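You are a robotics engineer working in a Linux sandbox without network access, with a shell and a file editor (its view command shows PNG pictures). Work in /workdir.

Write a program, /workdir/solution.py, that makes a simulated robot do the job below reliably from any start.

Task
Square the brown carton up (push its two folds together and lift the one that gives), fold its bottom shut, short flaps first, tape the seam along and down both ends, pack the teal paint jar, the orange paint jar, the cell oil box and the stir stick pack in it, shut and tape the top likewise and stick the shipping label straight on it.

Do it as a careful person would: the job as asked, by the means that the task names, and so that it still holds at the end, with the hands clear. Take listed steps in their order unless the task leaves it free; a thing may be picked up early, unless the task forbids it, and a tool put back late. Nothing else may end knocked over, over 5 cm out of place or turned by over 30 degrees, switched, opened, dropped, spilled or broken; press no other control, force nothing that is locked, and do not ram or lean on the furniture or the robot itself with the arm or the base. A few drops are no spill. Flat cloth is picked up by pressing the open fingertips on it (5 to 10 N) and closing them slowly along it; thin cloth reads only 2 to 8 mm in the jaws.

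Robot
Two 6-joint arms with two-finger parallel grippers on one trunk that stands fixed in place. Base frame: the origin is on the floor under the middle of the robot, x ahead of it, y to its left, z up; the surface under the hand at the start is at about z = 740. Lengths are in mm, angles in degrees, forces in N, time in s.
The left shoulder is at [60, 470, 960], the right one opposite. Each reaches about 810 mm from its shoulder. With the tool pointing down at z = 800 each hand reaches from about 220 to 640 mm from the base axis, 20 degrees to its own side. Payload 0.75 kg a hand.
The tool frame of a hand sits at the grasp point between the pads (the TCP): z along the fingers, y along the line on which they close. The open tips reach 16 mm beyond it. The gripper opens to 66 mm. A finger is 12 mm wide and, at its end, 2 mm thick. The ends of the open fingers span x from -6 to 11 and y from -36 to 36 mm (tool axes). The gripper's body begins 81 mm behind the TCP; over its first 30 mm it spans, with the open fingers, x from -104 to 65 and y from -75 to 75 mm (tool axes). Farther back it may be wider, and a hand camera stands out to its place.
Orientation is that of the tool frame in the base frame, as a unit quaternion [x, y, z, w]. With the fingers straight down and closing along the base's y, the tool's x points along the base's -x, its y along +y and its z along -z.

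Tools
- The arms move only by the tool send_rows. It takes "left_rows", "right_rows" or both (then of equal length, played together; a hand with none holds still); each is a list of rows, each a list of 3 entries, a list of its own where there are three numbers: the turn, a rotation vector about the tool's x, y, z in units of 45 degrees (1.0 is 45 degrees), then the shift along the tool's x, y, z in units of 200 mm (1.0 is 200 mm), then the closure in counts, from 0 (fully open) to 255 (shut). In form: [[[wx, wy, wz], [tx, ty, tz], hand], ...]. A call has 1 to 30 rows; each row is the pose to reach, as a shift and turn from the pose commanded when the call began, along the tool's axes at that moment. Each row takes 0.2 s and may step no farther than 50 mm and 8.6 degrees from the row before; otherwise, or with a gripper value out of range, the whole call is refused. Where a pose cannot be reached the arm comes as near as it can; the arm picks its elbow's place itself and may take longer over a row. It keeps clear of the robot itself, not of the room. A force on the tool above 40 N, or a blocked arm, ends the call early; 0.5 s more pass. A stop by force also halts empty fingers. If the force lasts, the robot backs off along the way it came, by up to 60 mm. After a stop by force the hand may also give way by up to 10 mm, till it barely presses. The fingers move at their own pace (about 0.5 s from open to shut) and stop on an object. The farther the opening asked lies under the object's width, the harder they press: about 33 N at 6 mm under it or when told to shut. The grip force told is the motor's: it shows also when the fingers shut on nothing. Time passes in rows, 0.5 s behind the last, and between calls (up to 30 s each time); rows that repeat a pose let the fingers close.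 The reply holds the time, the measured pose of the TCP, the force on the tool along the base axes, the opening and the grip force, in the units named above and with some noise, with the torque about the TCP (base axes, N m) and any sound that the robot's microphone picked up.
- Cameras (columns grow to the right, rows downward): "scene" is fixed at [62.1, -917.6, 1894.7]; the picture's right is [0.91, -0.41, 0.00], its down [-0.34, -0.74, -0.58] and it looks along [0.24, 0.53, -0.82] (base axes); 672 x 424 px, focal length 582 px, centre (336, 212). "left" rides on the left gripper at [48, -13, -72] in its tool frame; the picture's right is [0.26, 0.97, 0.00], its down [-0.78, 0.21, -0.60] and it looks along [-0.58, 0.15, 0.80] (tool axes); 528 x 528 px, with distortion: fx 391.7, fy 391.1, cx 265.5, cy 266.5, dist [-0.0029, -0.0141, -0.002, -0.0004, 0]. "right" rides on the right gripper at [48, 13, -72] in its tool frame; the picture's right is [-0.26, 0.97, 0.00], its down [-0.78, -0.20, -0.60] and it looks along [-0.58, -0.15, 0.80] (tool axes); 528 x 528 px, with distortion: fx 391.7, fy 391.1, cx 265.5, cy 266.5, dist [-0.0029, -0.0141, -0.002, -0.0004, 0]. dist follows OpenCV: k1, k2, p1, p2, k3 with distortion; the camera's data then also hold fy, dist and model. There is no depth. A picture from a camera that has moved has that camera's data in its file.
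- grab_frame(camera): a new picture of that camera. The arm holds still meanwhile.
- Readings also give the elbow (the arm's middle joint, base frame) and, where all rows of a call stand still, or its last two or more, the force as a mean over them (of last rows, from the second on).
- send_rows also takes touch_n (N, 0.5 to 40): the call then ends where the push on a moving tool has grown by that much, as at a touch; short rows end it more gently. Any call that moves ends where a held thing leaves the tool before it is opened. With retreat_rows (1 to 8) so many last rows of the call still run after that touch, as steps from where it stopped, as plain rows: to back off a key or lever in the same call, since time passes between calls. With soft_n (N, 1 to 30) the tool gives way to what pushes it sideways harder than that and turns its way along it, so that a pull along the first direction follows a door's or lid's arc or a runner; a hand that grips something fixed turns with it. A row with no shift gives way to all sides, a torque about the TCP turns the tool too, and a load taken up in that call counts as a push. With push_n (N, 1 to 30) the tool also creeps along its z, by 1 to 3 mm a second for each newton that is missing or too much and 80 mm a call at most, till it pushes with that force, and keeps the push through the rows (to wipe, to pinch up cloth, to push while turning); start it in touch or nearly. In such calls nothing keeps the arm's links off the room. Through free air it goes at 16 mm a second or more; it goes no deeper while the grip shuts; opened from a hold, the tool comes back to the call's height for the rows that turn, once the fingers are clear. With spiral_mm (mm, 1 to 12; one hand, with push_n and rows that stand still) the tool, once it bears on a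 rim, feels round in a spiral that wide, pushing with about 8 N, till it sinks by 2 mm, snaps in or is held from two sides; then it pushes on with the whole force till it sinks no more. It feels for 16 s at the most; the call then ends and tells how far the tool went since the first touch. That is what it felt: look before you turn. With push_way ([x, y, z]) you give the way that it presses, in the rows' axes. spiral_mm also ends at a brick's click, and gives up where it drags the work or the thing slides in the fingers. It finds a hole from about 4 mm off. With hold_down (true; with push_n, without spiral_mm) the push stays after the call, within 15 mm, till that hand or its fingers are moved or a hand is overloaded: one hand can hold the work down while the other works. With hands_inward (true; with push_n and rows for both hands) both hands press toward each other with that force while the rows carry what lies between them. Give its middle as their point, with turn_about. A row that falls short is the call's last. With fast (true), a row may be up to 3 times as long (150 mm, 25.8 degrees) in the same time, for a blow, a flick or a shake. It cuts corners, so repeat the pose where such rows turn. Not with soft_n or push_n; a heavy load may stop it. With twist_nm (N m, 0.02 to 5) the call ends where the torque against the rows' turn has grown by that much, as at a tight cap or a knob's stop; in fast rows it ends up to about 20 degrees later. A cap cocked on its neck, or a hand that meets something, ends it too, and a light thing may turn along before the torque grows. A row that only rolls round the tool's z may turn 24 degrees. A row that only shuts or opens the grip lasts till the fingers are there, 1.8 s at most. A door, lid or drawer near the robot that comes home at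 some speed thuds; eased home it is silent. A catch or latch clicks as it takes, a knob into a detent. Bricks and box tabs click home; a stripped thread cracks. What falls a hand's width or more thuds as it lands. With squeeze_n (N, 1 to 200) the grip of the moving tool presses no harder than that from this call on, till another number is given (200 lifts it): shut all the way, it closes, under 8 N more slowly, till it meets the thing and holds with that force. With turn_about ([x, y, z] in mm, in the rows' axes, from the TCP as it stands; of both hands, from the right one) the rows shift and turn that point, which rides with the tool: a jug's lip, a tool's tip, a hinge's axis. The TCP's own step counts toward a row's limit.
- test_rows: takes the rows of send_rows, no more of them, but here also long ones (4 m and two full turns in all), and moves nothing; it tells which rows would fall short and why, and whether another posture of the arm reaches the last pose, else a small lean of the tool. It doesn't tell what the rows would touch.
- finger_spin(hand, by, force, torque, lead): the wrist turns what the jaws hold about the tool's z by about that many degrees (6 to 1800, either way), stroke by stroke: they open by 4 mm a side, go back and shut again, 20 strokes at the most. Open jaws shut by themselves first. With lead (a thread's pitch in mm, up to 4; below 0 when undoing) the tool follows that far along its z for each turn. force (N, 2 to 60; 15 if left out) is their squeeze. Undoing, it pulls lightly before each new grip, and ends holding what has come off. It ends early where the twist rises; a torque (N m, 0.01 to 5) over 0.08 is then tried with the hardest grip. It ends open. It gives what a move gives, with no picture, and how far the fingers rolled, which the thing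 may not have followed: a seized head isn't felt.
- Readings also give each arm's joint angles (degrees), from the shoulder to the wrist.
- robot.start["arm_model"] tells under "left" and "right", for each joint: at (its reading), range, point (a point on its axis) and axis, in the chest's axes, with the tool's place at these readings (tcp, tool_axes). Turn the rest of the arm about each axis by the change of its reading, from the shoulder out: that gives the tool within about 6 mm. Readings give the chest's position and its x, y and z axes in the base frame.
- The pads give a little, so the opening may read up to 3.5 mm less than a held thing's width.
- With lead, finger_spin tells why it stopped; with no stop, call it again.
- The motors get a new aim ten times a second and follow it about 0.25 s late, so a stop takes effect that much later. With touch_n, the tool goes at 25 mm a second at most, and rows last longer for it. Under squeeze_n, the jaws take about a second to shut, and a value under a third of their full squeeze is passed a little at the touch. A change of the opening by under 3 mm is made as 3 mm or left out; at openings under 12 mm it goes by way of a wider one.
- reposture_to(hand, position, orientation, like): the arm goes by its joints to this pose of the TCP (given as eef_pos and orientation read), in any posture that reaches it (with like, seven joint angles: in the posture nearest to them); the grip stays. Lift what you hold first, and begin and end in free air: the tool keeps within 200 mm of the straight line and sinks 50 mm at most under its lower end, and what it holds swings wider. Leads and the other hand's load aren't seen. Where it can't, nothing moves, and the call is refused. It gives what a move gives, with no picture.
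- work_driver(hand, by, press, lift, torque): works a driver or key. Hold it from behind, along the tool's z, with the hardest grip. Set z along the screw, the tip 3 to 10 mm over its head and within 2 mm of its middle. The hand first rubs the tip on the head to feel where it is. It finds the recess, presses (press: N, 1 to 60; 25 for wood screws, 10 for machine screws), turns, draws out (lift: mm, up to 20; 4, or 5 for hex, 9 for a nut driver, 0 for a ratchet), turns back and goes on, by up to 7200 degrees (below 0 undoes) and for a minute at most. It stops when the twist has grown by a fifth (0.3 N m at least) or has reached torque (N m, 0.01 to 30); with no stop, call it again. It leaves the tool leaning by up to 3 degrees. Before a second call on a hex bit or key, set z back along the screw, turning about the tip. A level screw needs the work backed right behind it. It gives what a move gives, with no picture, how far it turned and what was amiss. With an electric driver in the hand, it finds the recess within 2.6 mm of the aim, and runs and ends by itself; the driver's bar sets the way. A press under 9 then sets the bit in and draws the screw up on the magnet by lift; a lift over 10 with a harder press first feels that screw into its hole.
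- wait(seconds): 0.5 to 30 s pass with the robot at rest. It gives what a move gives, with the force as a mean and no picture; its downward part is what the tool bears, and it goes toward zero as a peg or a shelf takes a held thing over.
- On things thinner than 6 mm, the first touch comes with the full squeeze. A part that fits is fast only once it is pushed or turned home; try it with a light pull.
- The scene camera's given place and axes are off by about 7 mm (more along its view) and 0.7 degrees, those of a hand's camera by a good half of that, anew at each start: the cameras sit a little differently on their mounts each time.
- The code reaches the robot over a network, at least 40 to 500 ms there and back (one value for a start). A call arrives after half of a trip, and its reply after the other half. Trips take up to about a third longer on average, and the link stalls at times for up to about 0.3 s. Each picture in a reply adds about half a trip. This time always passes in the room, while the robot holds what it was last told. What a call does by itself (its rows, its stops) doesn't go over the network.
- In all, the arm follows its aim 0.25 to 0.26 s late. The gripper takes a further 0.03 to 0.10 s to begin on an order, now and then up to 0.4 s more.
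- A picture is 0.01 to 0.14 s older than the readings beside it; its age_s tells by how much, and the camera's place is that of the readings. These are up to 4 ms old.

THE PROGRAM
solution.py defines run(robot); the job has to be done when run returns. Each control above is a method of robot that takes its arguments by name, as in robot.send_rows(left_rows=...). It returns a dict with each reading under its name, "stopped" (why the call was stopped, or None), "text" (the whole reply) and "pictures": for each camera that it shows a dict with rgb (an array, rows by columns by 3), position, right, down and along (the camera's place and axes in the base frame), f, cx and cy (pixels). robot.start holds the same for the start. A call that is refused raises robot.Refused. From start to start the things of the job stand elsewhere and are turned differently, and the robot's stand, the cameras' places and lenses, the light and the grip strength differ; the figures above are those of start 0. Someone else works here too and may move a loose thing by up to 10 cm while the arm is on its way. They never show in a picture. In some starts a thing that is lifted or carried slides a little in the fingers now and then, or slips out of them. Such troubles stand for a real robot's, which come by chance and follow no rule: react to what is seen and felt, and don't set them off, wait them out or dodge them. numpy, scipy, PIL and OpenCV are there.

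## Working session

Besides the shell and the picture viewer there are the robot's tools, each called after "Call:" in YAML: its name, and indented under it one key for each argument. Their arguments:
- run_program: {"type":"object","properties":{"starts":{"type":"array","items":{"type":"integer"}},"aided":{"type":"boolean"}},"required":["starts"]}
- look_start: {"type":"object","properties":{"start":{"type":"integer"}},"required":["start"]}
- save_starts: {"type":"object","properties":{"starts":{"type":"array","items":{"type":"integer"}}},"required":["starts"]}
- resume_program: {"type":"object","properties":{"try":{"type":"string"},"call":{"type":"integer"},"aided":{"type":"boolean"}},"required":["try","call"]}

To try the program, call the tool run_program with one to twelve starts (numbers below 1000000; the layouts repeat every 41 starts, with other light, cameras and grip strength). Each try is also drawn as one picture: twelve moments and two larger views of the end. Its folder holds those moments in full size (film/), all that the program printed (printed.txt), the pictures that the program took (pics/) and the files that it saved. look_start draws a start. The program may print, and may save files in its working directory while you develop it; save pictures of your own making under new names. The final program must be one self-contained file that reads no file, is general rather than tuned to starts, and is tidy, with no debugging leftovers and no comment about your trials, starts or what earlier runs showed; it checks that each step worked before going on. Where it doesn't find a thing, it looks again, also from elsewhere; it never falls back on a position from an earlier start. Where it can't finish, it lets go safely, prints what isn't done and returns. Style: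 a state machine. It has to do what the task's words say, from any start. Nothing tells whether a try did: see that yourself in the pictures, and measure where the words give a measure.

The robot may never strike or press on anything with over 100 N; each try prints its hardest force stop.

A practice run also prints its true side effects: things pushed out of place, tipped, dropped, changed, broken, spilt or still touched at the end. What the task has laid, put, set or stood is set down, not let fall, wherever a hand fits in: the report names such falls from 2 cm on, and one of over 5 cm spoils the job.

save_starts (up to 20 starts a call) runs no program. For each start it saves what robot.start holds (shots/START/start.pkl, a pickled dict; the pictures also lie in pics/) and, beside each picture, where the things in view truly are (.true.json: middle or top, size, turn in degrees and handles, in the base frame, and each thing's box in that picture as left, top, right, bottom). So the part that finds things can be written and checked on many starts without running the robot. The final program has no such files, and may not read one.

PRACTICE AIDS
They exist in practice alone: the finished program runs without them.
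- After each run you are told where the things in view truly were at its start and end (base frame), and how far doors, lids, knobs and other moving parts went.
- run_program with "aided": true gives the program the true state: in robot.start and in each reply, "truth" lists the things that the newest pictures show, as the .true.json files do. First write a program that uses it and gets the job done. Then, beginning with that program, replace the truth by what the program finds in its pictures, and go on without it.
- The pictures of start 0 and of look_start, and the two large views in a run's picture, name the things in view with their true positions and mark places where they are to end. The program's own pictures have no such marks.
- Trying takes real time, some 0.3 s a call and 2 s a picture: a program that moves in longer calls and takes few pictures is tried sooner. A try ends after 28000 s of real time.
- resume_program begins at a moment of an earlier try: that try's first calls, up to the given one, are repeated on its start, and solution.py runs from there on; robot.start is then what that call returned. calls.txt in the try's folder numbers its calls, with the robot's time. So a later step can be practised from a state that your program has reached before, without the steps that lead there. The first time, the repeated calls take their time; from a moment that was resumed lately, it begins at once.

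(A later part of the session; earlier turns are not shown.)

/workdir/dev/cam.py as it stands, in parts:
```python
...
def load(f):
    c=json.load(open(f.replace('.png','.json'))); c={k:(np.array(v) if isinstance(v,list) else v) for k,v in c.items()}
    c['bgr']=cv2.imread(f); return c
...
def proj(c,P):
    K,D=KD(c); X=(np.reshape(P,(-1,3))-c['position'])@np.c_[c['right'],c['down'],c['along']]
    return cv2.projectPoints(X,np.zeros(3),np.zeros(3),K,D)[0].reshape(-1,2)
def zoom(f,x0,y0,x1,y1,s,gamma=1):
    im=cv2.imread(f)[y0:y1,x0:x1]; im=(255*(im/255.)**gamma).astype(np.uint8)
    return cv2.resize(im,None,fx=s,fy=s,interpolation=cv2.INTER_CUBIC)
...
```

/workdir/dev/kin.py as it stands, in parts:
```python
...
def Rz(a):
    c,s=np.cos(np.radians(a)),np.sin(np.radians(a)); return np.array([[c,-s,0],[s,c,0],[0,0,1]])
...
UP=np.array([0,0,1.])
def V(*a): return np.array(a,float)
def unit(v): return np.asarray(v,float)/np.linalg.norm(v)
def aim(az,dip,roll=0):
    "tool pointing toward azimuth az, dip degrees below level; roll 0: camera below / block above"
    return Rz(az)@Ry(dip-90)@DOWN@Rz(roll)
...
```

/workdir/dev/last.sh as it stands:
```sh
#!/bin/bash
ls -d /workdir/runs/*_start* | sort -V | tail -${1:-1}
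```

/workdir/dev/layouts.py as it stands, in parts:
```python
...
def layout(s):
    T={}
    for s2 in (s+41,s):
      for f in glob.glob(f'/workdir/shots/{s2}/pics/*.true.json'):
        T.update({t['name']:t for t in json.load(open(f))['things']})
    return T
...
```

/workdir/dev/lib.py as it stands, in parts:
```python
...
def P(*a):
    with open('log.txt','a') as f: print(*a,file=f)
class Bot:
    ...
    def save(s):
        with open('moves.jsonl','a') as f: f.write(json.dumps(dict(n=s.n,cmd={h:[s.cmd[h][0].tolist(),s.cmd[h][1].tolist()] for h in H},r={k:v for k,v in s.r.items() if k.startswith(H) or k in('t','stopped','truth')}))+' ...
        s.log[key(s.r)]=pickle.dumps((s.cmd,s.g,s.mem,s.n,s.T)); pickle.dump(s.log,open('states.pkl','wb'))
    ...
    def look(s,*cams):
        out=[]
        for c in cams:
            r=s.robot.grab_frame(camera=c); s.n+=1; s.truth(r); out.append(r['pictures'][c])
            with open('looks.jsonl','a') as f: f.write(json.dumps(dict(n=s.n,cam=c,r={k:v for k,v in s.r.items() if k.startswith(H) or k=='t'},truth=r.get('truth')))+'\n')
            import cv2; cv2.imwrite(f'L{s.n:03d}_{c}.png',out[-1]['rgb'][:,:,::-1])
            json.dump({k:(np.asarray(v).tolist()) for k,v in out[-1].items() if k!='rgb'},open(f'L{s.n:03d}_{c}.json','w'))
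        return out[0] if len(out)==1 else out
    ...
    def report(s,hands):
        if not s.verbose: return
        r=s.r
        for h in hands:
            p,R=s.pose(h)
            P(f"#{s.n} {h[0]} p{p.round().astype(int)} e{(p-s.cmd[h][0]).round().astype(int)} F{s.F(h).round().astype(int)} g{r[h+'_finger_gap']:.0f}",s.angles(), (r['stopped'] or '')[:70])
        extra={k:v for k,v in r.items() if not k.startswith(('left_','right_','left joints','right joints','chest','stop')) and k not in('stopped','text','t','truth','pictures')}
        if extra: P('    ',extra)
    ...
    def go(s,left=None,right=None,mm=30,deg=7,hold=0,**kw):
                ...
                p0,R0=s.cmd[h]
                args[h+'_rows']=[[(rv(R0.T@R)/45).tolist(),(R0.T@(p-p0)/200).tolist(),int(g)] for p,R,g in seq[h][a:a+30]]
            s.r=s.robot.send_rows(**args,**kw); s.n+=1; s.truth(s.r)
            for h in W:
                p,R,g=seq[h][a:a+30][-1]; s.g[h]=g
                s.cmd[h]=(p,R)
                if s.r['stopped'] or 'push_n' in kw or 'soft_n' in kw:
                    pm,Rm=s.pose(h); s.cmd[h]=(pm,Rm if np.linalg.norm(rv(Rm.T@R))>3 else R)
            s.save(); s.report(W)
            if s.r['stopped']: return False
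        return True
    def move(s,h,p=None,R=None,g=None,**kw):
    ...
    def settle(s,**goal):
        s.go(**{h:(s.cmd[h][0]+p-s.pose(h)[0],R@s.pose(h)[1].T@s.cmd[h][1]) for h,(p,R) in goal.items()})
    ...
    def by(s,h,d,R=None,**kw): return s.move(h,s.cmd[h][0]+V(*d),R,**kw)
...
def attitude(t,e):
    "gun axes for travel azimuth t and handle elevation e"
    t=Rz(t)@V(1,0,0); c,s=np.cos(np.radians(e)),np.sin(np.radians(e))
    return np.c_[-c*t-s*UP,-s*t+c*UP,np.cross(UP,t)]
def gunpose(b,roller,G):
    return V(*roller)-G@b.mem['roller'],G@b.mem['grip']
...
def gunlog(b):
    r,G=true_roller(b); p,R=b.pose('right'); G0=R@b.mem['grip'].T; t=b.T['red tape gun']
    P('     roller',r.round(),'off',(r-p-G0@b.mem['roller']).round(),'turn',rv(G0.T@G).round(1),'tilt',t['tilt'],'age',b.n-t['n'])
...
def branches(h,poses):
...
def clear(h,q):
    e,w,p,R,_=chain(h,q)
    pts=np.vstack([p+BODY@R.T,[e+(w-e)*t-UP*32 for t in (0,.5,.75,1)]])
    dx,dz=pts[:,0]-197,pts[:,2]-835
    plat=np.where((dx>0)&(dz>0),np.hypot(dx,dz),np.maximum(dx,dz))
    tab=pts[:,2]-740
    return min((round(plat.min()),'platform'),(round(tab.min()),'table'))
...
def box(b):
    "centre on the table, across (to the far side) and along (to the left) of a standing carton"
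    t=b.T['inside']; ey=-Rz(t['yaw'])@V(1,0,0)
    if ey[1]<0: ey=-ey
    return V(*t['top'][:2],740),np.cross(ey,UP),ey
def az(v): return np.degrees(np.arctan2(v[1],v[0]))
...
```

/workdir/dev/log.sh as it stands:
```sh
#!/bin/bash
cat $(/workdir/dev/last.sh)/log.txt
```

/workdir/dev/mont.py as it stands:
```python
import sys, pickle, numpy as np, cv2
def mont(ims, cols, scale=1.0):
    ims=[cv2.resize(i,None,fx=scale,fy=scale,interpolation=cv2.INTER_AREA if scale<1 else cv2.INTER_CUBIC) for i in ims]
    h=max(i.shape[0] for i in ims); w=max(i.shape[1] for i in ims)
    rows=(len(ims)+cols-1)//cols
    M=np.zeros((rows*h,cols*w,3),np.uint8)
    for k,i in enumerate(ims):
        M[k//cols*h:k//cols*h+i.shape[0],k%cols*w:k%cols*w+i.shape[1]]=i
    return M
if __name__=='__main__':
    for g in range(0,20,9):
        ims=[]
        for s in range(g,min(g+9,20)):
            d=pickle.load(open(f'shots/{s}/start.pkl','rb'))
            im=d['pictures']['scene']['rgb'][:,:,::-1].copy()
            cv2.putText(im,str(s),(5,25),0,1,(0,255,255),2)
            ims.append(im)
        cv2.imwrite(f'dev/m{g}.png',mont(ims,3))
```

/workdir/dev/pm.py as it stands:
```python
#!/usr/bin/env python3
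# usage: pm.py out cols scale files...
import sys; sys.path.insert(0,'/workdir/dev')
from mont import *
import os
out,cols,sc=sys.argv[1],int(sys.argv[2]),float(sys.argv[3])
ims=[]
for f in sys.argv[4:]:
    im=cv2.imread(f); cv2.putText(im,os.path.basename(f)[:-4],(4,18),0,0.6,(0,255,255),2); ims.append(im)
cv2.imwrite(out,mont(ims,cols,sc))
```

View /workdir/dev/a.png

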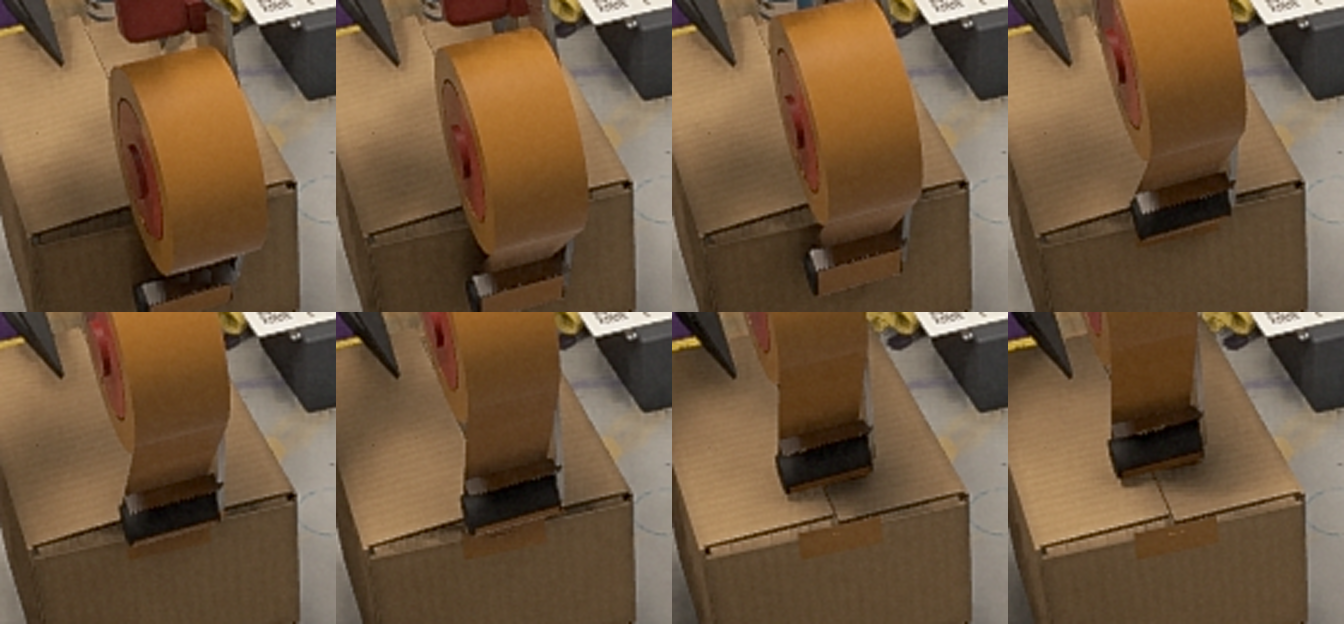

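View /workdir/runs/046_start7/L224_left.png

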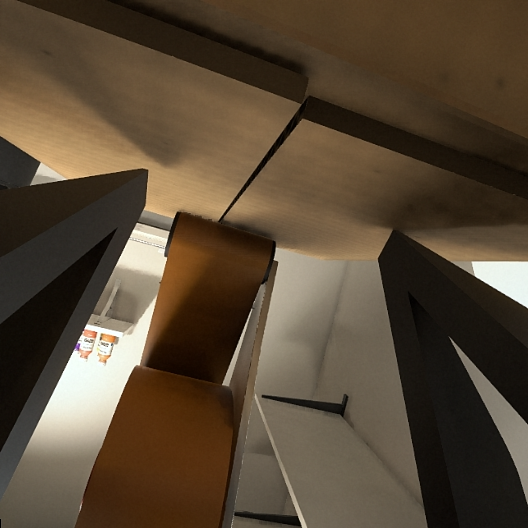

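```bash
cd /workdir; tail -4 runs/046_start7/calls.txt; python3 - <<'E'
import json
L=[json.loads(l) for l in open('/workdir/runs/046_start7/moves.jsonl')]
r=L[-1]['r']; print(L[-1]['n'],r['left_eef_pos'],r['left_ft_force'],r['right_eef_pos'],r['right_joint angles'],r['right_finger_gap'],r['right_finger_force'])
for t in r['truth']: print({k:v for k,v in t.items() if k not in('box',)} if 'tape' in t['name'] or 'inside' in t['name'] else t['name'],end='; ')
E
cat > solution.py <<'E'
import sys; sys.path.insert(0,'/workdir/dev')
from lib import *
def run(robot):
    b=Bot(robot); X=V(1,0,0); Y=V(0,1,0)
    c,ex,ey=B=box(b)
    def see(): b.look('scene'); gunlog(b)
    b.by('left',ey*50,mm=10)
    b.by('right',(0,0,-12),mm=6); see()
    b.by('right',(0,0,-12),mm=6); see()
    b.by('right',ey*20,mm=6); see()
    b.by('right',ey*20,mm=6); see()
    b.by('right',(0,0,45),mm=8); see()
    b.by('right',(0,0,40),mm=8); see()
E
python3 dev/dry.py 046_start7 222
```

```text
221 396.2 s grab_frame
222 397.2 s send_rows
223 397.4 s grab_frame
224 397.7 s grab_frame
222 [355.1, -70.3, 931.0] [-1.1, 2.9, 18.5] [369.7, -90.1, 1118.1] [71.5, 22.1, 0.0, 67.7, -60.4, 92.8, -124.0] 22.2 24.8
brown carton; teal paint jar; {'name': 'brown carton inside', 'top': [352.0, -121.0, 911.0], 'size': [198.0, 138.0], 'yaw': -92.0, 'n': 222}; orange paint jar; cell oil box; stir stick pack; shipping label; brown carton left bottom flap; brown carton back bottom flap; brown carton front bottom flap; brown carton left wall; {'name': 'red tape gun', 'centre': [353.0, -134.0, 1075.0], 'size': [307.0, 125.0, 58.0], 'yaw': -90.0, 'tilt': 91, 'foot_top_z': [914.0, 1236.0], 'handles': [[353.0, -64.0, 1140.0]], 'n': 222}; brown carton back wall; brown carton right bottom flap; brown carton right wall; brown carton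 back top flap; DRY OK
```

Call:
resume_program:
  try: "046_start7"
  call: 222
  aided: true

```text
start 7: the program ran to its end; ended at 409 s after 13 calls; force stops 0; side effects: kit box back bottom is still touched; kit gun is still touched; picture: runs/047_start7/film.png
truly, at the start (base frame, mm): brown carton middle [393.0, -88.0, 742.0], turned -87.0 degrees; teal paint jar middle [440.0, 258.0, 769.0], turned -91.0 degrees; brown carton inside top [349.0, -90.0, 818.0], turned -87.0 degrees; orange paint jar middle [438.0, 158.0, 769.0], turned -91.0 degrees; cell oil box middle [341.0, 275.0, 766.0], turned -91.0 degrees; stir stick pack middle [339.0, 172.0, 761.0], turned -91.0 degrees; shipping label middle [576.0, 122.0, 815.0], turned -91.0 degrees; order board middle [384.0, 209.0, 744.0], turned -91.0 degrees; brown carton left bottom flap middle [307.0, -62.0, 748.0], turned to 0.0 degrees (shut 90.0, open 0.0); brown carton front bottom flap middle [305.0, -92.0, 742.0], turned to 0.0 degrees (shut 90.0, open 0.0); brown carton left wall middle [392.0, -58.0, 748.0], turned to 2.0 degrees (shut 90.0, open 0.0); brown carton back bottom flap middle [312.0, -242.0, 751.0], turned to 0.0 degrees (shut 90.0, open 0.0); brown carton back wall middle [401.0, -238.0, 751.0], turned to 178.0 degrees (shut 90.0, open 0.0); brown carton left top flap middle [477.0, -53.0, 748.0], turned to 0.0 degrees (shut 90.0, open 0.0); brown carton front top flap middle [482.0, -83.0, 742.0], turned to 0.0 degrees (shut 90.0, open 0.0); brown carton right bottom flap middle [318.0, -272.0, 744.0], turned to -0.0 degrees (shut 90.0, open 0.0)
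truly, at the end (base frame, mm): brown carton middle [273.0, -117.0, 867.0], turned -92.0 degrees; brown carton inside top [350.0, -119.0, 912.0], turned -92.0 degrees; cell oil box middle [341.0, 275.0, 766.0], turned -91.0 degrees; stir stick pack middle [339.0, 172.0, 761.0], turned -91.0 degrees; shipping label middle [576.0, 122.0, 815.0], turned -91.0 degrees; brown carton left bottom flap middle [351.0, -54.0, 913.0], turned to 90.2 degrees (shut 90.0, open 0.0); brown carton left wall middle [354.0, -16.0, 866.0], turned to 87.5 degrees (shut 90.0, open 0.0); red tape gun middle [354.0, -85.0, 1128.0], turned -93.0 degrees; brown carton back bottom flap middle [388.0, -127.0, 918.0], turned to 90.3 degrees (shut 90.0, open 0.0); brown carton front bottom flap middle [311.0, -118.0, 919.0], turned to 89.0 degrees (shut 90.0, open 0.0); brown carton back wall middle [426.0, -129.0, 867.0], turned to 92.5 degrees (shut 90.0, open 0.0); brown carton right bottom flap middle [349.0, -191.0, 915.0], turned to 90.0 degrees (shut 90.0, open 0.0); brown carton back top flap middle [427.0, -130.0, 779.0], turned to -0.6 degrees (shut 90.0, open 0.0); brown carton front top flap middle [274.0, -118.0, 779.0], turned to 2.2 degrees (shut 90.0, open 0.0); brown carton right wall middle [346.0, -229.0, 868.0], turned to 87.5 degrees (shut 90.0, open 0.0); brown carton right top flap middle [346.0, -230.0, 784.0], turned to 0.9 degrees (shut 90.0, open 0.0)
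truly, parts that move: brown carton left bottom flap turns from 90 (shut) to 0 (open) degrees: 0 at the start, 0 to 90.2 on the way, 90.2 at the end; brown carton front bottom flap turns from 90 (shut) to 0 (open) degrees: 0 at the start, 0 to 90.3 on the way, 89 at the end; brown carton left wall turns from 90 (shut) to 0 (open) degrees: 2 at the start, 2 to 87.5 on the way, 87.5 at the end; brown carton back bottom flap turns from 90 (shut) to 0 (open) degrees: 0 at the start, 0 to 90.3 on the way, 90.3 at the end; brown carton back wall turns from 90 (shut) to 0 (open) degrees: 178 at the start, 92.5 to 178 on the way, 92.5 at the end; brown carton left top flap turns from 90 (shut) to 0 (open) degrees: 0 at the start, 0 to 0 on the way, 0 at the end; brown carton front top flap turns from 90 (shut) to 0 (open) degrees: 0 at the start, 0 to 3.1 on the way, 2.2 at the end; brown carton right bottom flap turns from 90 (shut) to 0 (open) degrees: -0 at the start, -0 to 90 on the way, 90 at the end
```

```bash
cd /workdir; cat > dev/seq.py <<'E'
#!/usr/bin/env python3
# usage: seq.py x y z half scale [cols] [run] -- crops of all scene looks of the last run round a point
import sys,glob,subprocess; sys.path.insert(0,'/workdir/dev')
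from cam import *
a=sys.argv; x,y,z,hw,sc=map(float,a[1:6]); hw=int(hw); cols=int(a[6]) if len(a)>6 else 4
run='/workdir/runs/'+a[7] if len(a)>7 else subprocess.check_output('/workdir/dev/last.sh').decode().strip()
ims=[]
for f in sorted(glob.glob(run+'/L*_scene.png')):
    c=load(f); u,v=proj(c,np.array([[x,y,z]]))[0].astype(int); u=min(max(u,hw),672-hw); v=min(max(v,hw),424-hw)
    im=zoom(f,u-hw,v-hw,u+hw,v+hw,sc,.8); cv2.putText(im,f.split('/')[-1][1:4],(3,16),0,.55,(0,255,255),2); ims.append(im)
while len(ims)%cols: ims.append(ims[0]*0)
cv2.imwrite('/workdir/dev/a.png',np.vstack([np.hstack(ims[i:i+cols]) for i in range(0,len(ims),cols)]))
E
dev/log.sh; python3 dev/seq.py 350 -170 930 60 2.6 3
```

```text
resumed from /workdir/runs/046_start7/states.pkl 222 dist 0.9
#223 l p[358 -23 930] e[  6 -12  35] F[  6 -10  18] g66 W87 B:90,90,90,90 T:-,-,1,0 in[350,-120,912,-92] 
#224 r p[ 370  -88 1116] e[-1 -1 10] F[1 4 7] g22 W87 B:90,90,90,90 T:-,-,2,-1 in[349,-121,911,-92] 
     {'heard': 'snap, rip'}
     roller [ 354. -175.  929.] off [ -7. -17.  -1.] turn [-0.1  0.3  5.8] tilt 90 age 0
#226 r p[ 370  -87 1109] e[ 0  0 14] F[ 1  5 12] g23 W87 B:90,90,89,90 T:-,0,3,-1 
     roller [ 353. -189.  929.] off [-11. -27.   5.] turn [ 0.2 -0.9  9.1] tilt 88 age 0
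#228 r p[ 375  -73 1103] e[ 4 -6  9] F[ -2 -11   1] g24 W87 B:90,90,89,90 T:-,0,3,-1 
     roller [ 354. -183.  929.] off [-12. -33.  10.] turn [ 0.3 -1.2 10.8] tilt 85 age 0
#230 r p[ 376  -51 1102] e[ 4 -4  7] F[ -3 -12   0] g24 W87 B:90,90,89,90 T:-,0,3,-1 
     {'heard': 'rip'}
     roller [ 351. -161.  930.] off [-15. -34.  12.] turn [ 0.6 -2.1 11.2] tilt 83 age 0
#232 r p[ 371  -48 1137] e[-1  0 -3] F[ -4 -15 -10] g22 W87 B:90,90,89,90 T:-,0,2,0 
     {'heard': 'rip'}
     roller [ 351. -108.  938.] off [ -7.   3. -10.] turn [-0.   0.  -0.4] tilt 88 age 0
#234 r p[ 372  -45 1176] e[ 0  2 -3] F[ -4 -16 -12] g22 W87 B:90,90,89,90 T:-,0,2,0 in[350,-119,912,-92] 
     roller [ 354. -107.  979.] off [-6.  1. -9.] turn [-0.1  0.4 -0.3] tilt 88 age 0
```

View /workdir/dev/a.png

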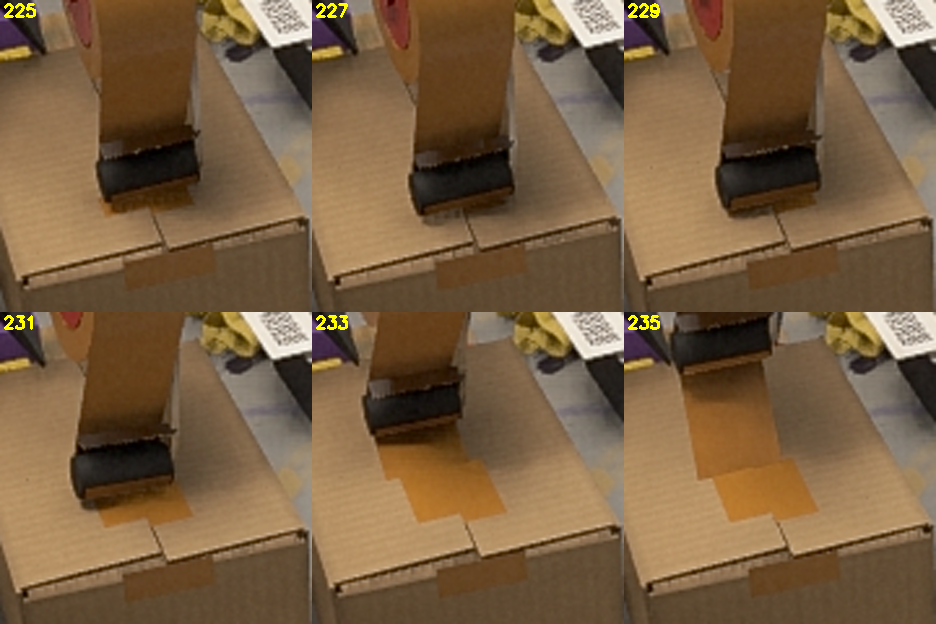

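```bash
cd /workdir
python3 - <<'E'
s=open('/workdir/dev/lib.py').read()
s=s.replace("""            s.save(); s.report(W)
""","""            s.save(); s.report(W)
            if s.r.get('heard'): P('    heard',s.n,s.r['heard'])
""").replace("k not in('stopped','text','t','truth','pictures')}","k not in('stopped','text','t','truth','pictures','heard')}")
open('/workdir/dev/lib.py','w').write(s)
E
cat > solution.py <<'E'
import sys; sys.path.insert(0,'/workdir/dev')
from lib import *
def run(robot):
    b=Bot(robot); X=V(1,0,0); Y=V(0,1,0)
    c,ex,ey=B=box(b)
    G=lambda e: attitude(az(ey),e)
    S=c-ey*110+UP*178+V(8,0,9)
    def see(): b.look('scene'); gunlog(b)
    b.by('left',ey*50,mm=10)
    b.go(right=gunpose(b,S-ey*30-UP*45,G(102)),deg=4); b.settle(right=gunpose(b,S-ey*30-UP*45,G(102))); see()
    def wipe(d,way,n,f=3):
        p,R=b.cmd['right']; b.go(right=(p+d,R),mm=max(np.linalg.norm(d)/n,.01),hold=n-1 if not np.any(d) else 0,push_n=f,push_way=(R.T@unit(way)).tolist()); see()
    wipe(V(0,0,0),ey,15)
    wipe(UP*25,ey,20)
    for i in range(3): wipe(unit(ey+UP)*22,ey-UP,25)
    wipe(ey*30,-UP,20)
    wipe(ey*30,-UP,20)
E
python3 dev/dry.py 045_start7 205
```

```text
DRY OK
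```

Call:
resume_program:
  try: "045_start7"
  call: 205
  aided: true

```text
start 7: the program ran to its end; ended at 428 s after 18 calls; force stops 0; side effects: kit box back bottom is still touched; kit box front bottom is still touched; kit gun is still touched; picture: runs/048_start7/film.png
truly, at the start (base frame, mm): brown carton middle [393.0, -88.0, 742.0], turned -87.0 degrees; teal paint jar middle [440.0, 258.0, 769.0], turned -91.0 degrees; brown carton inside top [349.0, -90.0, 818.0], turned -87.0 degrees; orange paint jar middle [438.0, 158.0, 769.0], turned -91.0 degrees; cell oil box middle [341.0, 275.0, 766.0], turned -91.0 degrees; stir stick pack middle [339.0, 172.0, 761.0], turned -91.0 degrees; shipping label middle [576.0, 122.0, 815.0], turned -91.0 degrees; order board middle [384.0, 209.0, 744.0], turned -91.0 degrees; brown carton left bottom flap middle [307.0, -62.0, 748.0], turned to 0.0 degrees (shut 90.0, open 0.0); brown carton front bottom flap middle [305.0, -92.0, 742.0], turned to 0.0 degrees (shut 90.0, open 0.0); brown carton left wall middle [392.0, -58.0, 748.0], turned to 2.0 degrees (shut 90.0, open 0.0); brown carton back bottom flap middle [312.0, -242.0, 751.0], turned to 0.0 degrees (shut 90.0, open 0.0); brown carton back wall middle [401.0, -238.0, 751.0], turned to 178.0 degrees (shut 90.0, open 0.0); brown carton left top flap middle [477.0, -53.0, 748.0], turned to 0.0 degrees (shut 90.0, open 0.0); brown carton front top flap middle [482.0, -83.0, 742.0], turned to 0.0 degrees (shut 90.0, open 0.0); brown carton right bottom flap middle [318.0, -272.0, 744.0], turned to -0.0 degrees (shut 90.0, open 0.0)
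truly, at the end (base frame, mm): brown carton middle [272.0, -116.0, 866.0], turned -93.0 degrees; brown carton inside top [349.0, -120.0, 911.0], turned -93.0 degrees; cell oil box middle [341.0, 275.0, 766.0], turned -91.0 degrees; stir stick pack middle [339.0, 172.0, 761.0], turned -91.0 degrees; shipping label middle [576.0, 122.0, 815.0], turned -91.0 degrees; brown carton left bottom flap middle [350.0, -54.0, 913.0], turned to 90.0 degrees (shut 90.0, open 0.0); brown carton left wall middle [354.0, -16.0, 866.0], turned to 87.4 degrees (shut 90.0, open 0.0); red tape gun middle [347.0, -240.0, 1074.0], turned -122.0 degrees; brown carton back bottom flap middle [387.0, -128.0, 917.0], turned to 90.3 degrees (shut 90.0, open 0.0); brown carton front bottom flap middle [310.0, -118.0, 919.0], turned to 87.4 degrees (shut 90.0, open 0.0); brown carton back wall middle [425.0, -130.0, 866.0], turned to 92.6 degrees (shut 90.0, open 0.0); brown carton right bottom flap middle [347.0, -192.0, 913.0], turned to 90.0 degrees (shut 90.0, open 0.0); brown carton back top flap middle [425.0, -130.0, 778.0], turned to -0.7 degrees (shut 90.0, open 0.0); brown carton front top flap middle [273.0, -116.0, 778.0], turned to 2.1 degrees (shut 90.0, open 0.0); brown carton right wall middle [343.0, -230.0, 866.0], turned to 87.4 degrees (shut 90.0, open 0.0); brown carton right top flap middle [343.0, -229.0, 782.0], turned to 0.9 degrees (shut 90.0, open 0.0)
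truly, parts that move: brown carton left bottom flap turns from 90 (shut) to 0 (open) degrees: 0 at the start, 0 to 90 on the way, 90 at the end; brown carton front bottom flap turns from 90 (shut) to 0 (open) degrees: 0 at the start, 0 to 87.4 on the way, 87.4 at the end; brown carton left wall turns from 90 (shut) to 0 (open) degrees: 2 at the start, 2 to 87.5 on the way, 87.4 at the end; brown carton back bottom flap turns from 90 (shut) to 0 (open) degrees: 0 at the start, 0 to 90.3 on the way, 90.3 at the end; brown carton back wall turns from 90 (shut) to 0 (open) degrees: 178 at the start, 92.5 to 178 on the way, 92.6 at the end; brown carton left top flap turns from 90 (shut) to 0 (open) degrees: 0 at the start, 0 to 0 on the way, 0 at the end; brown carton front top flap turns from 90 (shut) to 0 (open) degrees: 0 at the start, -1.8 to 2.1 on the way, 2.1 at the end; brown carton right bottom flap turns from 90 (shut) to 0 (open) degrees: -0 at the start, -0 to 90 on the way, 90 at the end
```

```bash
cd /workdir; dev/log.sh; python3 dev/seq.py 350 -190 920 65 2.4 4
```

```text
resumed from /workdir/runs/045_start7/states.pkl 205 dist 0.3
#206 l p[359 -24 930] e[  6 -13  35] F[ 4 -7 20] g66 W87 B:90,90,87,90 T:-,-,0,0 in[351,-121,911,-92] 
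#207 r p[ 359 -336 1063] e[-2  0 -4] F[ 4  5 -2] g22 W87 B:90,90,87,90 T:-,-,0,0 in[351,-120,911,-92] 
#208 r p[ 359 -336 1065] e[-3  1 -5] F[ 3  5 -2] g22 W87 B:90,90,87,90 T:-,-,0,0 in[351,-120,911,-92] 
     roller [ 345. -253.  874.] off [-7.  6. -8.] turn [-0.   0.1  1.1] tilt 90 age 0
#210 r p[ 358 -321 1063] e[0 0 0] F[-2 -7 -7] g22 W87 B:90,90,87,90 T:-,0,0,0 
     roller [ 343. -243.  870.] off [-8.  6. -8.] turn [ 0.  -0.   0.9] tilt 90 age 0
#212 r p[ 360 -314 1087] e[0 0 0] F[-3 -6 -9] g22 W87 B:90,90,87,90 T:-,0,0,1 
     roller [ 348. -243.  891.] off [ -7.   0. -10.] turn [-0.1  0.4  2.6] tilt 90 age 0
#214 r p[ 362 -294 1098] e[0 0 0] F[-4 -9 -8] g22 W87 B:90,90,87,90 T:-,0,0,1 in[353,-118,913,-92] 
     roller [ 348. -243.  895.] off [ -6. -15. -15.] turn [-0.1  0.6  6.9] tilt 91 age 0
#216 r p[ 365 -281 1112] e[0 0 0] F[ -4 -10  -9] g23 W87 B:90,90,87,90 T:-,0,-1,3 
    heard 216 rip
     roller [ 351. -241.  908.] off [ -8. -24. -15.] turn [-0.1  0.4  9.1] tilt 90 age 0
#218 r p[ 364 -265 1133] e[0 0 0] F[-3 -9 -7] g24 W87 B:90,90,87,90 T:-,0,0,2 
     roller [ 339. -231.  928.] off [-20. -33. -17.] turn [ 1.  -3.4 11.5] tilt 85 age 0
#220 r p[ 370 -239 1128] e[0 0 0] F[ -1 -11   2] g25 W87 B:90,90,87,90 T:-,0,2,0 
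     roller [ 333. -232.  925.] off [-36. -52. -13.] turn [ 2.7 -8.  16.6] tilt 80 age 0
#222 r p[ 374 -211 1124] e[0 0 0] F[  0 -12   2] g28 W87 B:90,90,87,90 T:-,0,2,0 
     roller [ 330. -231.  924.] off [-43. -70.  -7.] turn [ 3.8 -9.8 21.5] tilt 76 age 0
```

View /workdir/dev/a.png

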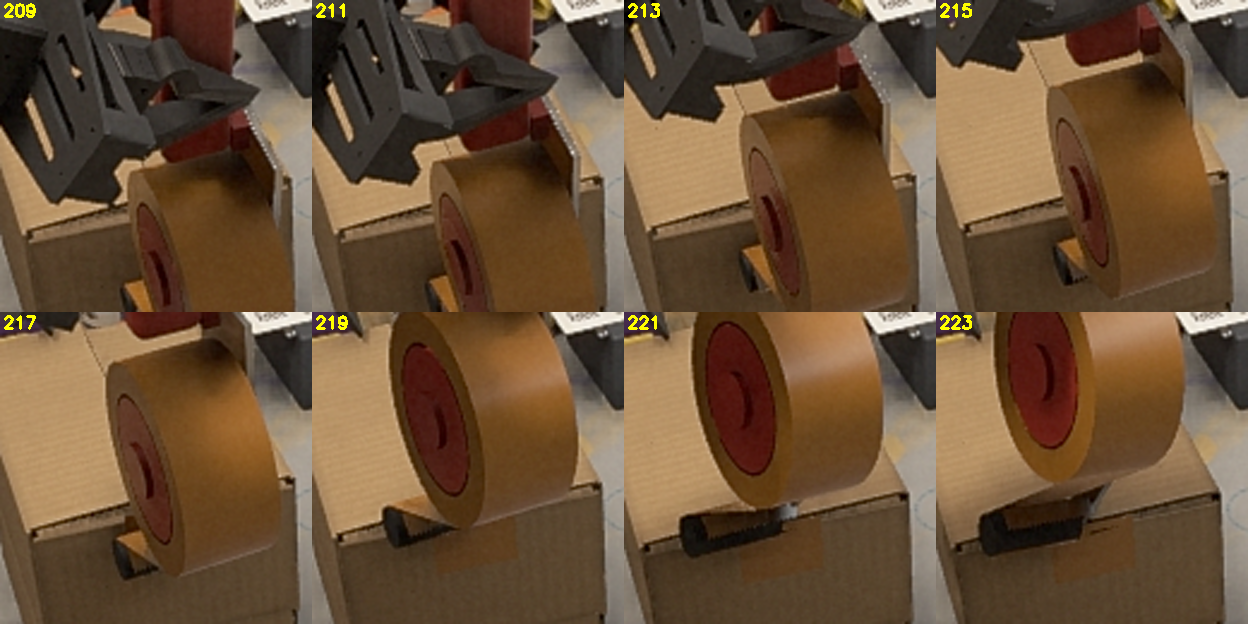

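```bash
cd /workdir; ls runs/045_start7/L* runs/044*/L* runs/02[1-4]*/L*png | tr '\n' ' '; ls runs/048_start7/film; python3 -c "
import cv2; print(cv2.imread('/workdir/runs/048_start7/film.png').shape)
import glob; print(cv2.imread(sorted(glob.glob('/workdir/runs/048_start7/film/*'))[-1]).shape)"
```

```text
runs/021_start0/L002_right.png runs/021_start0/L006_right.png runs/021_start0/L018_right.png runs/022_start0/L002_right.png runs/023_start0/L013_left.png runs/023_start0/L019_left.png runs/023_start0/L025_left.png runs/023_start0/L026_scene.png runs/023_start0/L030_left.png runs/023_start0/L031_scene.png runs/024_start0/L017_left.png runs/024_start0/L022_left.png runs/024_start0/L023_scene.png runs/024_start0/L027_left.png runs/024_start0/L028_scene.png runs/044_start7/L192_right.json runs/044_start7/L192_right.png runs/044_start7/L194_right.json runs/044_start7/L194_right.png runs/044_start7/L200_scene.json runs/044_start7/L200_scene.png runs/044_start7/L206_scene.json runs/044_start7/L206_scene.png runs/044_start7/L207_left.json runs/044_start7/L207_left.png runs/045_start7/L192_right.json runs/045_start7/L192_right.png runs/045_start7/L194_right.json runs/045_start7/L194_right.png runs/045_start7/L200_scene.json runs/045_start7/L200_scene.png runs/045_start7/L206_scene.json runs/045_start7/L206_scene.png runs/045_start7/L207_left.json runs/045_start7/L207_left.png 00_385s.png
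01_391s.png
02_395s.png
03_395s.png
04_400s.png
05_406s.png
06_412s.png
07_418s.png
08_423s.png
09_423s.png
10_428s.png
11_428s.png
(1000, 1280, 3)
(400, 640, 3)
```

```bash
cd /workdir; python3 dev/pm.py dev/a.png 3 0.85 runs/045_start7/L194_right.png runs/023_start0/L013_left.png runs/045_start7/L207_left.png
```

```text
(no output)
```

View /workdir/dev/a.png

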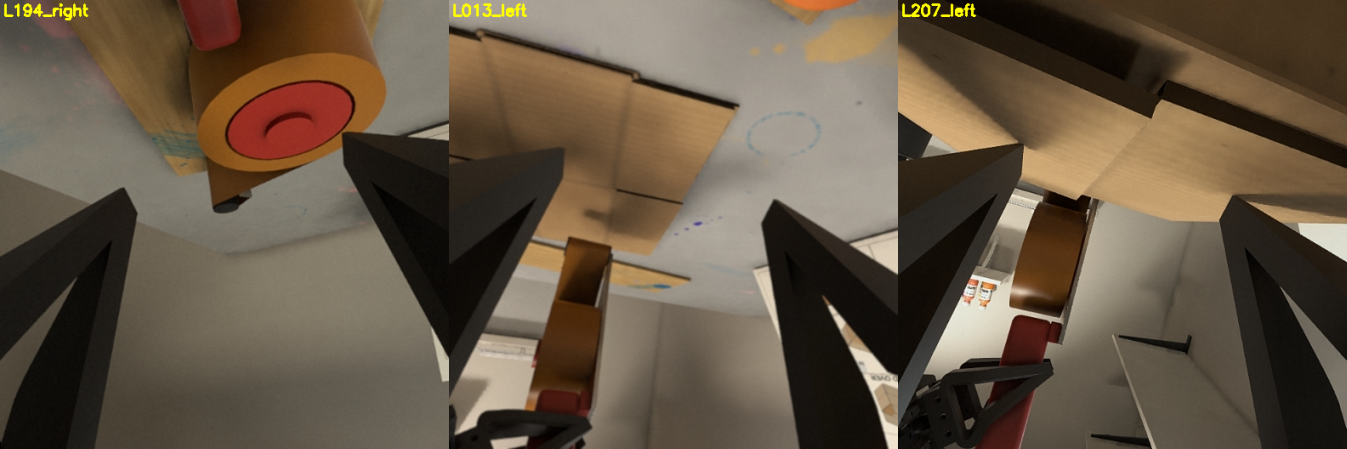

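View /workdir/runs/048_start7/film/11_428s.png

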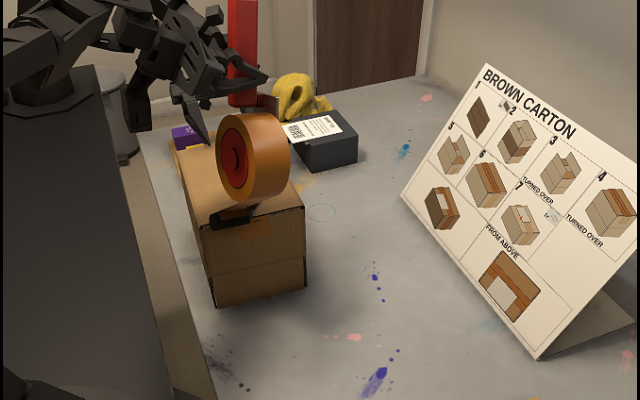

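```bash
cd /workdir; cat dev/layouts.py; python3 dev/layouts.py | head -60
```

```text
import json,glob,sys,cv2
sys.path.insert(0,'/workdir/dev')
from kin import *
def layout(s):
    T={}
    for s2 in (s+41,s):
      for f in glob.glob(f'/workdir/shots/{s2}/pics/*.true.json'):
        T.update({t['name']:t for t in json.load(open(f))['things']})
    return T
if __name__=='__main__':
  from mont import mont
  ims=[]; k=.19
  px=lambda p:(int((500-p[1])*k),int((760-p[0])*k))
  for s in range(41):
    T=layout(s); im=np.full((int(760*k),int(1300*k),3),255,np.uint8)
    def rect(c,sz,yaw,col): cv2.fillPoly(im,[np.array([px(V(c[0],c[1],0)+Rz(yaw)@V(i*sz[0]/2,j*sz[1]/2,0)) for i,j in((1,1),(1,-1),(-1,-1),(-1,1))])],col)
    for n,col in (('order board',(170,210,230)),('label feeder',(120,120,120)),('teal paint jar',(140,140,0)),('orange paint jar',(0,140,255)),('cell oil box',(140,0,140)),('stir stick pack',(0,220,240)),('red tape gun',(0,0,255))):
        if n in T: rect(T[n]['centre'],T[n]['size'],T[n]['yaw'],col)
    if 'brown carton inside' in T:
        t=T['brown carton inside']; y=t['yaw']; c=V(*t['top'])+Rz(y)@V(75,44.5,0); rect(c,(360,251),y,(60,110,160))
    cv2.line(im,px((220,500)),px((220,-800)),(0,0,0))
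    for y,r,c in((470,770,(255,0,0)),(470,580,(0,160,0)),(-470,580,(0,0,255))): cv2.circle(im,px((60,y)),int(r*k),c,1)
    cv2.putText(im,str(s),(3,14),0,.5,(0,0,0)); cv2.rectangle(im,(0,0),im.shape[1::-1],(0,0,0),2); ims.append(im)
  cv2.imwrite('/tmp/m.png',mont(ims,7,1))
```

View /tmp/m.png

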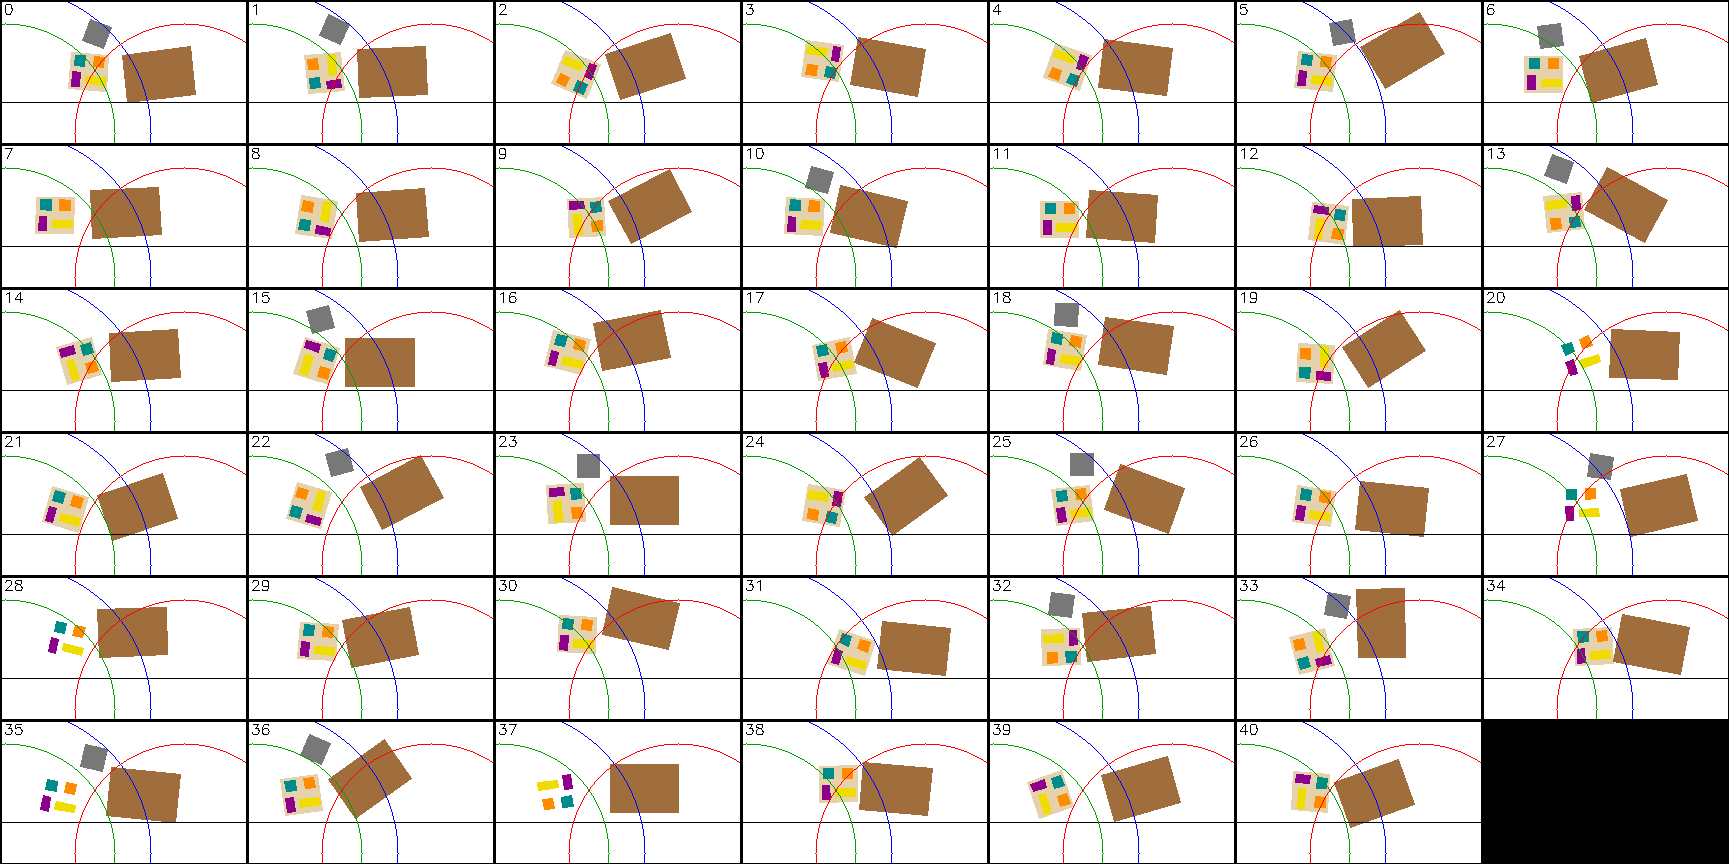

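```bash
cd /workdir; python3 - <<'E'
import sys; sys.path.insert(0,'dev')
from layouts import *
for s in range(41):
    T=layout(s); g=T.get('red tape gun'); o=T.get('order board'); t=T.get('brown carton inside'); l=T.get('shipping label')
    f=lambda x:[int(v) for v in x['centre'][:2]]+[int(x['yaw'])] if x else None
    c=(V(*t['top'])+Rz(t['yaw'])@V(75,44.5,0))[:2].astype(int).tolist()+[int(t['yaw'])] if t else None
    print(s,'flat',c,'brd',f(o),'gun',[int(v) for v in g['handles'][0][:2]]+[int(g['yaw'])] if g else None,'lab',f(l),sep=' ')
E
```

```text
0 flat [366, -337, -83] brd [382, 33, -94] gun None lab [558, -1, -111]
1 flat [381, -266, -88] brd [377, 92, 5] gun None lab [580, 50, -115]
2 flat [410, -295, -72] brd [370, 68, 67] gun None lab [581, -27, -116]
3 flat [407, -274, -100] brd [440, 71, 82] gun None lab [611, 68, -93]
4 flat [404, -276, -97] brd [408, 80, 71] gun None lab [606, 105, -91]
5 flat [495, -381, -59] brd [385, 77, -96] gun None lab [564, -69, -80]
6 flat [389, -219, -75] brd [369, 174, -90] gun None lab [546, 136, -82]
7 flat [397, -162, -87] brd [384, 209, -91] gun None lab [576, 122, -91]
8 flat [385, -264, -86] brd [374, 134, -9] gun None lab [554, 53, -90]
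9 flat [430, -322, -62] brd [375, 15, -177] gun None lab [548, 16, -82]
10 flat [377, -172, -103] brd [380, 166, -93] gun None lab [546, 94, -105]
11 flat [378, -204, -94] brd [365, 123, -90] gun None lab [554, 53, -90]
12 flat [351, -300, -88] brd [343, 8, 173] gun None lab [544, -8, -73]
13 flat [438, -258, -119] brd [400, 66, 95] gun None lab [603, 102, -110]
14 flat [404, -261, -87] brd [376, 83, -164] gun None lab [565, 31, -103]
15 flat [366, -200, -90] brd [377, 132, 162] gun None lab [570, 107, -75]
16 flat [481, -226, -79] brd [419, 113, -104] gun None lab [603, 58, -96]
17 flat [418, -310, -112] brd [385, 10, -79] gun None lab [582, -40, -69]
18 flat [456, -279, -98] brd [433, 96, -99] gun None lab [593, 88, -91]
19 flat [437, -284, -57] brd [363, 76, -2] gun None lab [569, 5, -77]
20 flat [407, -354, -92] brd None gun None lab [614, -68, -59]
21 flat [365, -223, -71] brd [352, 156, -106] gun None lab [565, 13, -122]
22 flat [442, -315, -62] brd [373, 173, -17] gun None lab [575, 5, -74]
23 flat [399, -292, -90] brd [382, 121, -177] gun None lab [554, 3, -90]
24 flat [421, -369, -54] brd [373, 63, 81] gun None lab [552, -142, -98]
25 flat [407, -322, -110] brd [374, 54, -83] gun None lab [562, 7, -90]
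26 flat [355, -327, -96] brd [369, 84, -98] gun None lab [542, 1, -89]
27 flat [375, -431, -77] brd None gun None lab [553, -119, -98]
28 flat [464, -199, -88] brd None gun None lab [621, 131, -83]
29 flat [435, -204, -79] brd [415, 127, -94] gun None lab [583, 100, -108]
30 flat [535, -273, -103] brd [450, 63, -93] gun None lab [614, 79, -79]
31 flat [377, -410, -96] brd [357, -82, -108] gun None lab [577, -29, -92]
32 flat [456, -190, -84] brd [387, 114, 92] gun None lab [580, 117, -97]
33 flat [511, -270, 1] brd [364, 95, 14] gun None lab [578, -34, -101]
34 flat [398, -392, -101] brd [387, -85, -87] gun None lab [558, -95, -98]
35 flat [365, -255, -96] brd None gun None lab [534, 11, -102]
36 flat [449, -146, -55] brd [366, 213, -82] gun None lab [580, 149, -112]
37 flat [399, -292, -90] brd None gun None lab [554, 3, -90]
38 flat [397, -315, -95] brd [423, -13, -89] gun None lab [620, -70, -55]
39 flat [396, -304, -74] brd [368, 170, -161] gun None lab [584, -3, -53]
40 flat [373, -235, -70] brd [381, 102, 176] gun None lab [562, 58, -100]
```

```bash
cd /workdir; cat > dev/s1.py <<'E'
import sys; sys.path.insert(0,'/workdir/dev')
from lib import *
def path(c,zt,t,dip,fw):
    T=Rz(t)@V(1,0,0); ro=V(236-fw,-35,9); gr=aim(0,dip); out=[]
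    for s,z,e in ((-150,-45,105),(-90,-45,105),(-90,5,105),(-90,0,50),(110,0,35),(115,-50,35),(115,-50,70),(150,-20,70),(150,80,70)):
        G=attitude(t,e); out.append((V(c[0],c[1],zt+z)+T*s-G@ro,G@gr))
    return out
for dip in (35,55):
  for c in ((400,-130),(400,-275),(480,-200)):
    for zt in (918,845):
        o=''
        for t in range(90,271,15):
            br=branches('right',path(c,zt,t,dip,30))
            if br:
                m,Q=br[0]; o+=' %3d:%3d/%3d'%(t,m,min(clear('right',q)[0] for q in Q))
            else: o+=' %3d:   -   '%t
        print(dip,c,zt,o)
E
python3 dev/s1.py
```

```text
35 (400, -130) 918   90:   -    105:   -    120:   -    135:   -    150:   -    165:   -    180:   -    195:   -    210:   -    225:   -    240:   -    255:   -    270:   -   
35 (400, -130) 845   90:   -    105:   -    120:   -    135:   -    150:   -    165:   -    180:   -    195:   -    210:   -    225:   -    240:   -    255:   -    270:   -   
35 (400, -275) 918   90:   -    105:   -    120:   -    135:   -    150:   -    165:   -    180:   -    195:   -    210:   -    225:   -    240:   -    255:   -    270:   -   
35 (400, -275) 845   90:   -    105:   -    120:   -    135:   -    150:   -    165:   -    180:   -    195:   -    210:   -    225:   -    240:   -    255:   -    270:   -   
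35 (480, -200) 918   90:   -    105:   -    120:   -    135:   -    150:   -    165:   -    180:   -    195:   -    210:   -    225:   -    240:   -    255:   -    270:   -   
35 (480, -200) 845   90:   -    105:   -    120:   -    135:   -    150:   -    165:   -    180:   -    195:   -    210:   -    225:   -    240:   -    255:   -    270:   -   
55 (400, -130) 918   90:   -    105:   -    120:   -    135:   -    150:   -    165:   -    180:   -    195:   -    210:   -    225:   -    240:   -    255:   -    270:   -   
55 (400, -130) 845   90:   -    105:   -    120:   -    135:   -    150:   -    165:   -    180:   -    195:   -    210:   -    225:   -    240:   -    255:   -    270:   -   
55 (400, -275) 918   90:   -    105:   -    120:   -    135:   -    150:   -    165:   -    180:   -    195:   -    210:   -    225:   -    240:   -    255:   -    270:   -   
55 (400, -275) 845   90:   -    105:   -    120:   -    135:   -    150:   -    165:   -    180:   -    195:   -    210:   -    225:   -    240:   -    255:   -    270:   -   
55 (480, -200) 918   90:   -    105:   -    120:   -    135:   -    150:   -    165:   -    180:   -    195:   -    210:   -    225:   -    240:   -    255:   -    270:   -   
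55 (480, -200) 845   90:   -    105:   -    120:   -    135:   -    150:   -    165:   -    180:   -    195:   -    210:   -    225:   -    240:   -    255:   -    270:   -   
```

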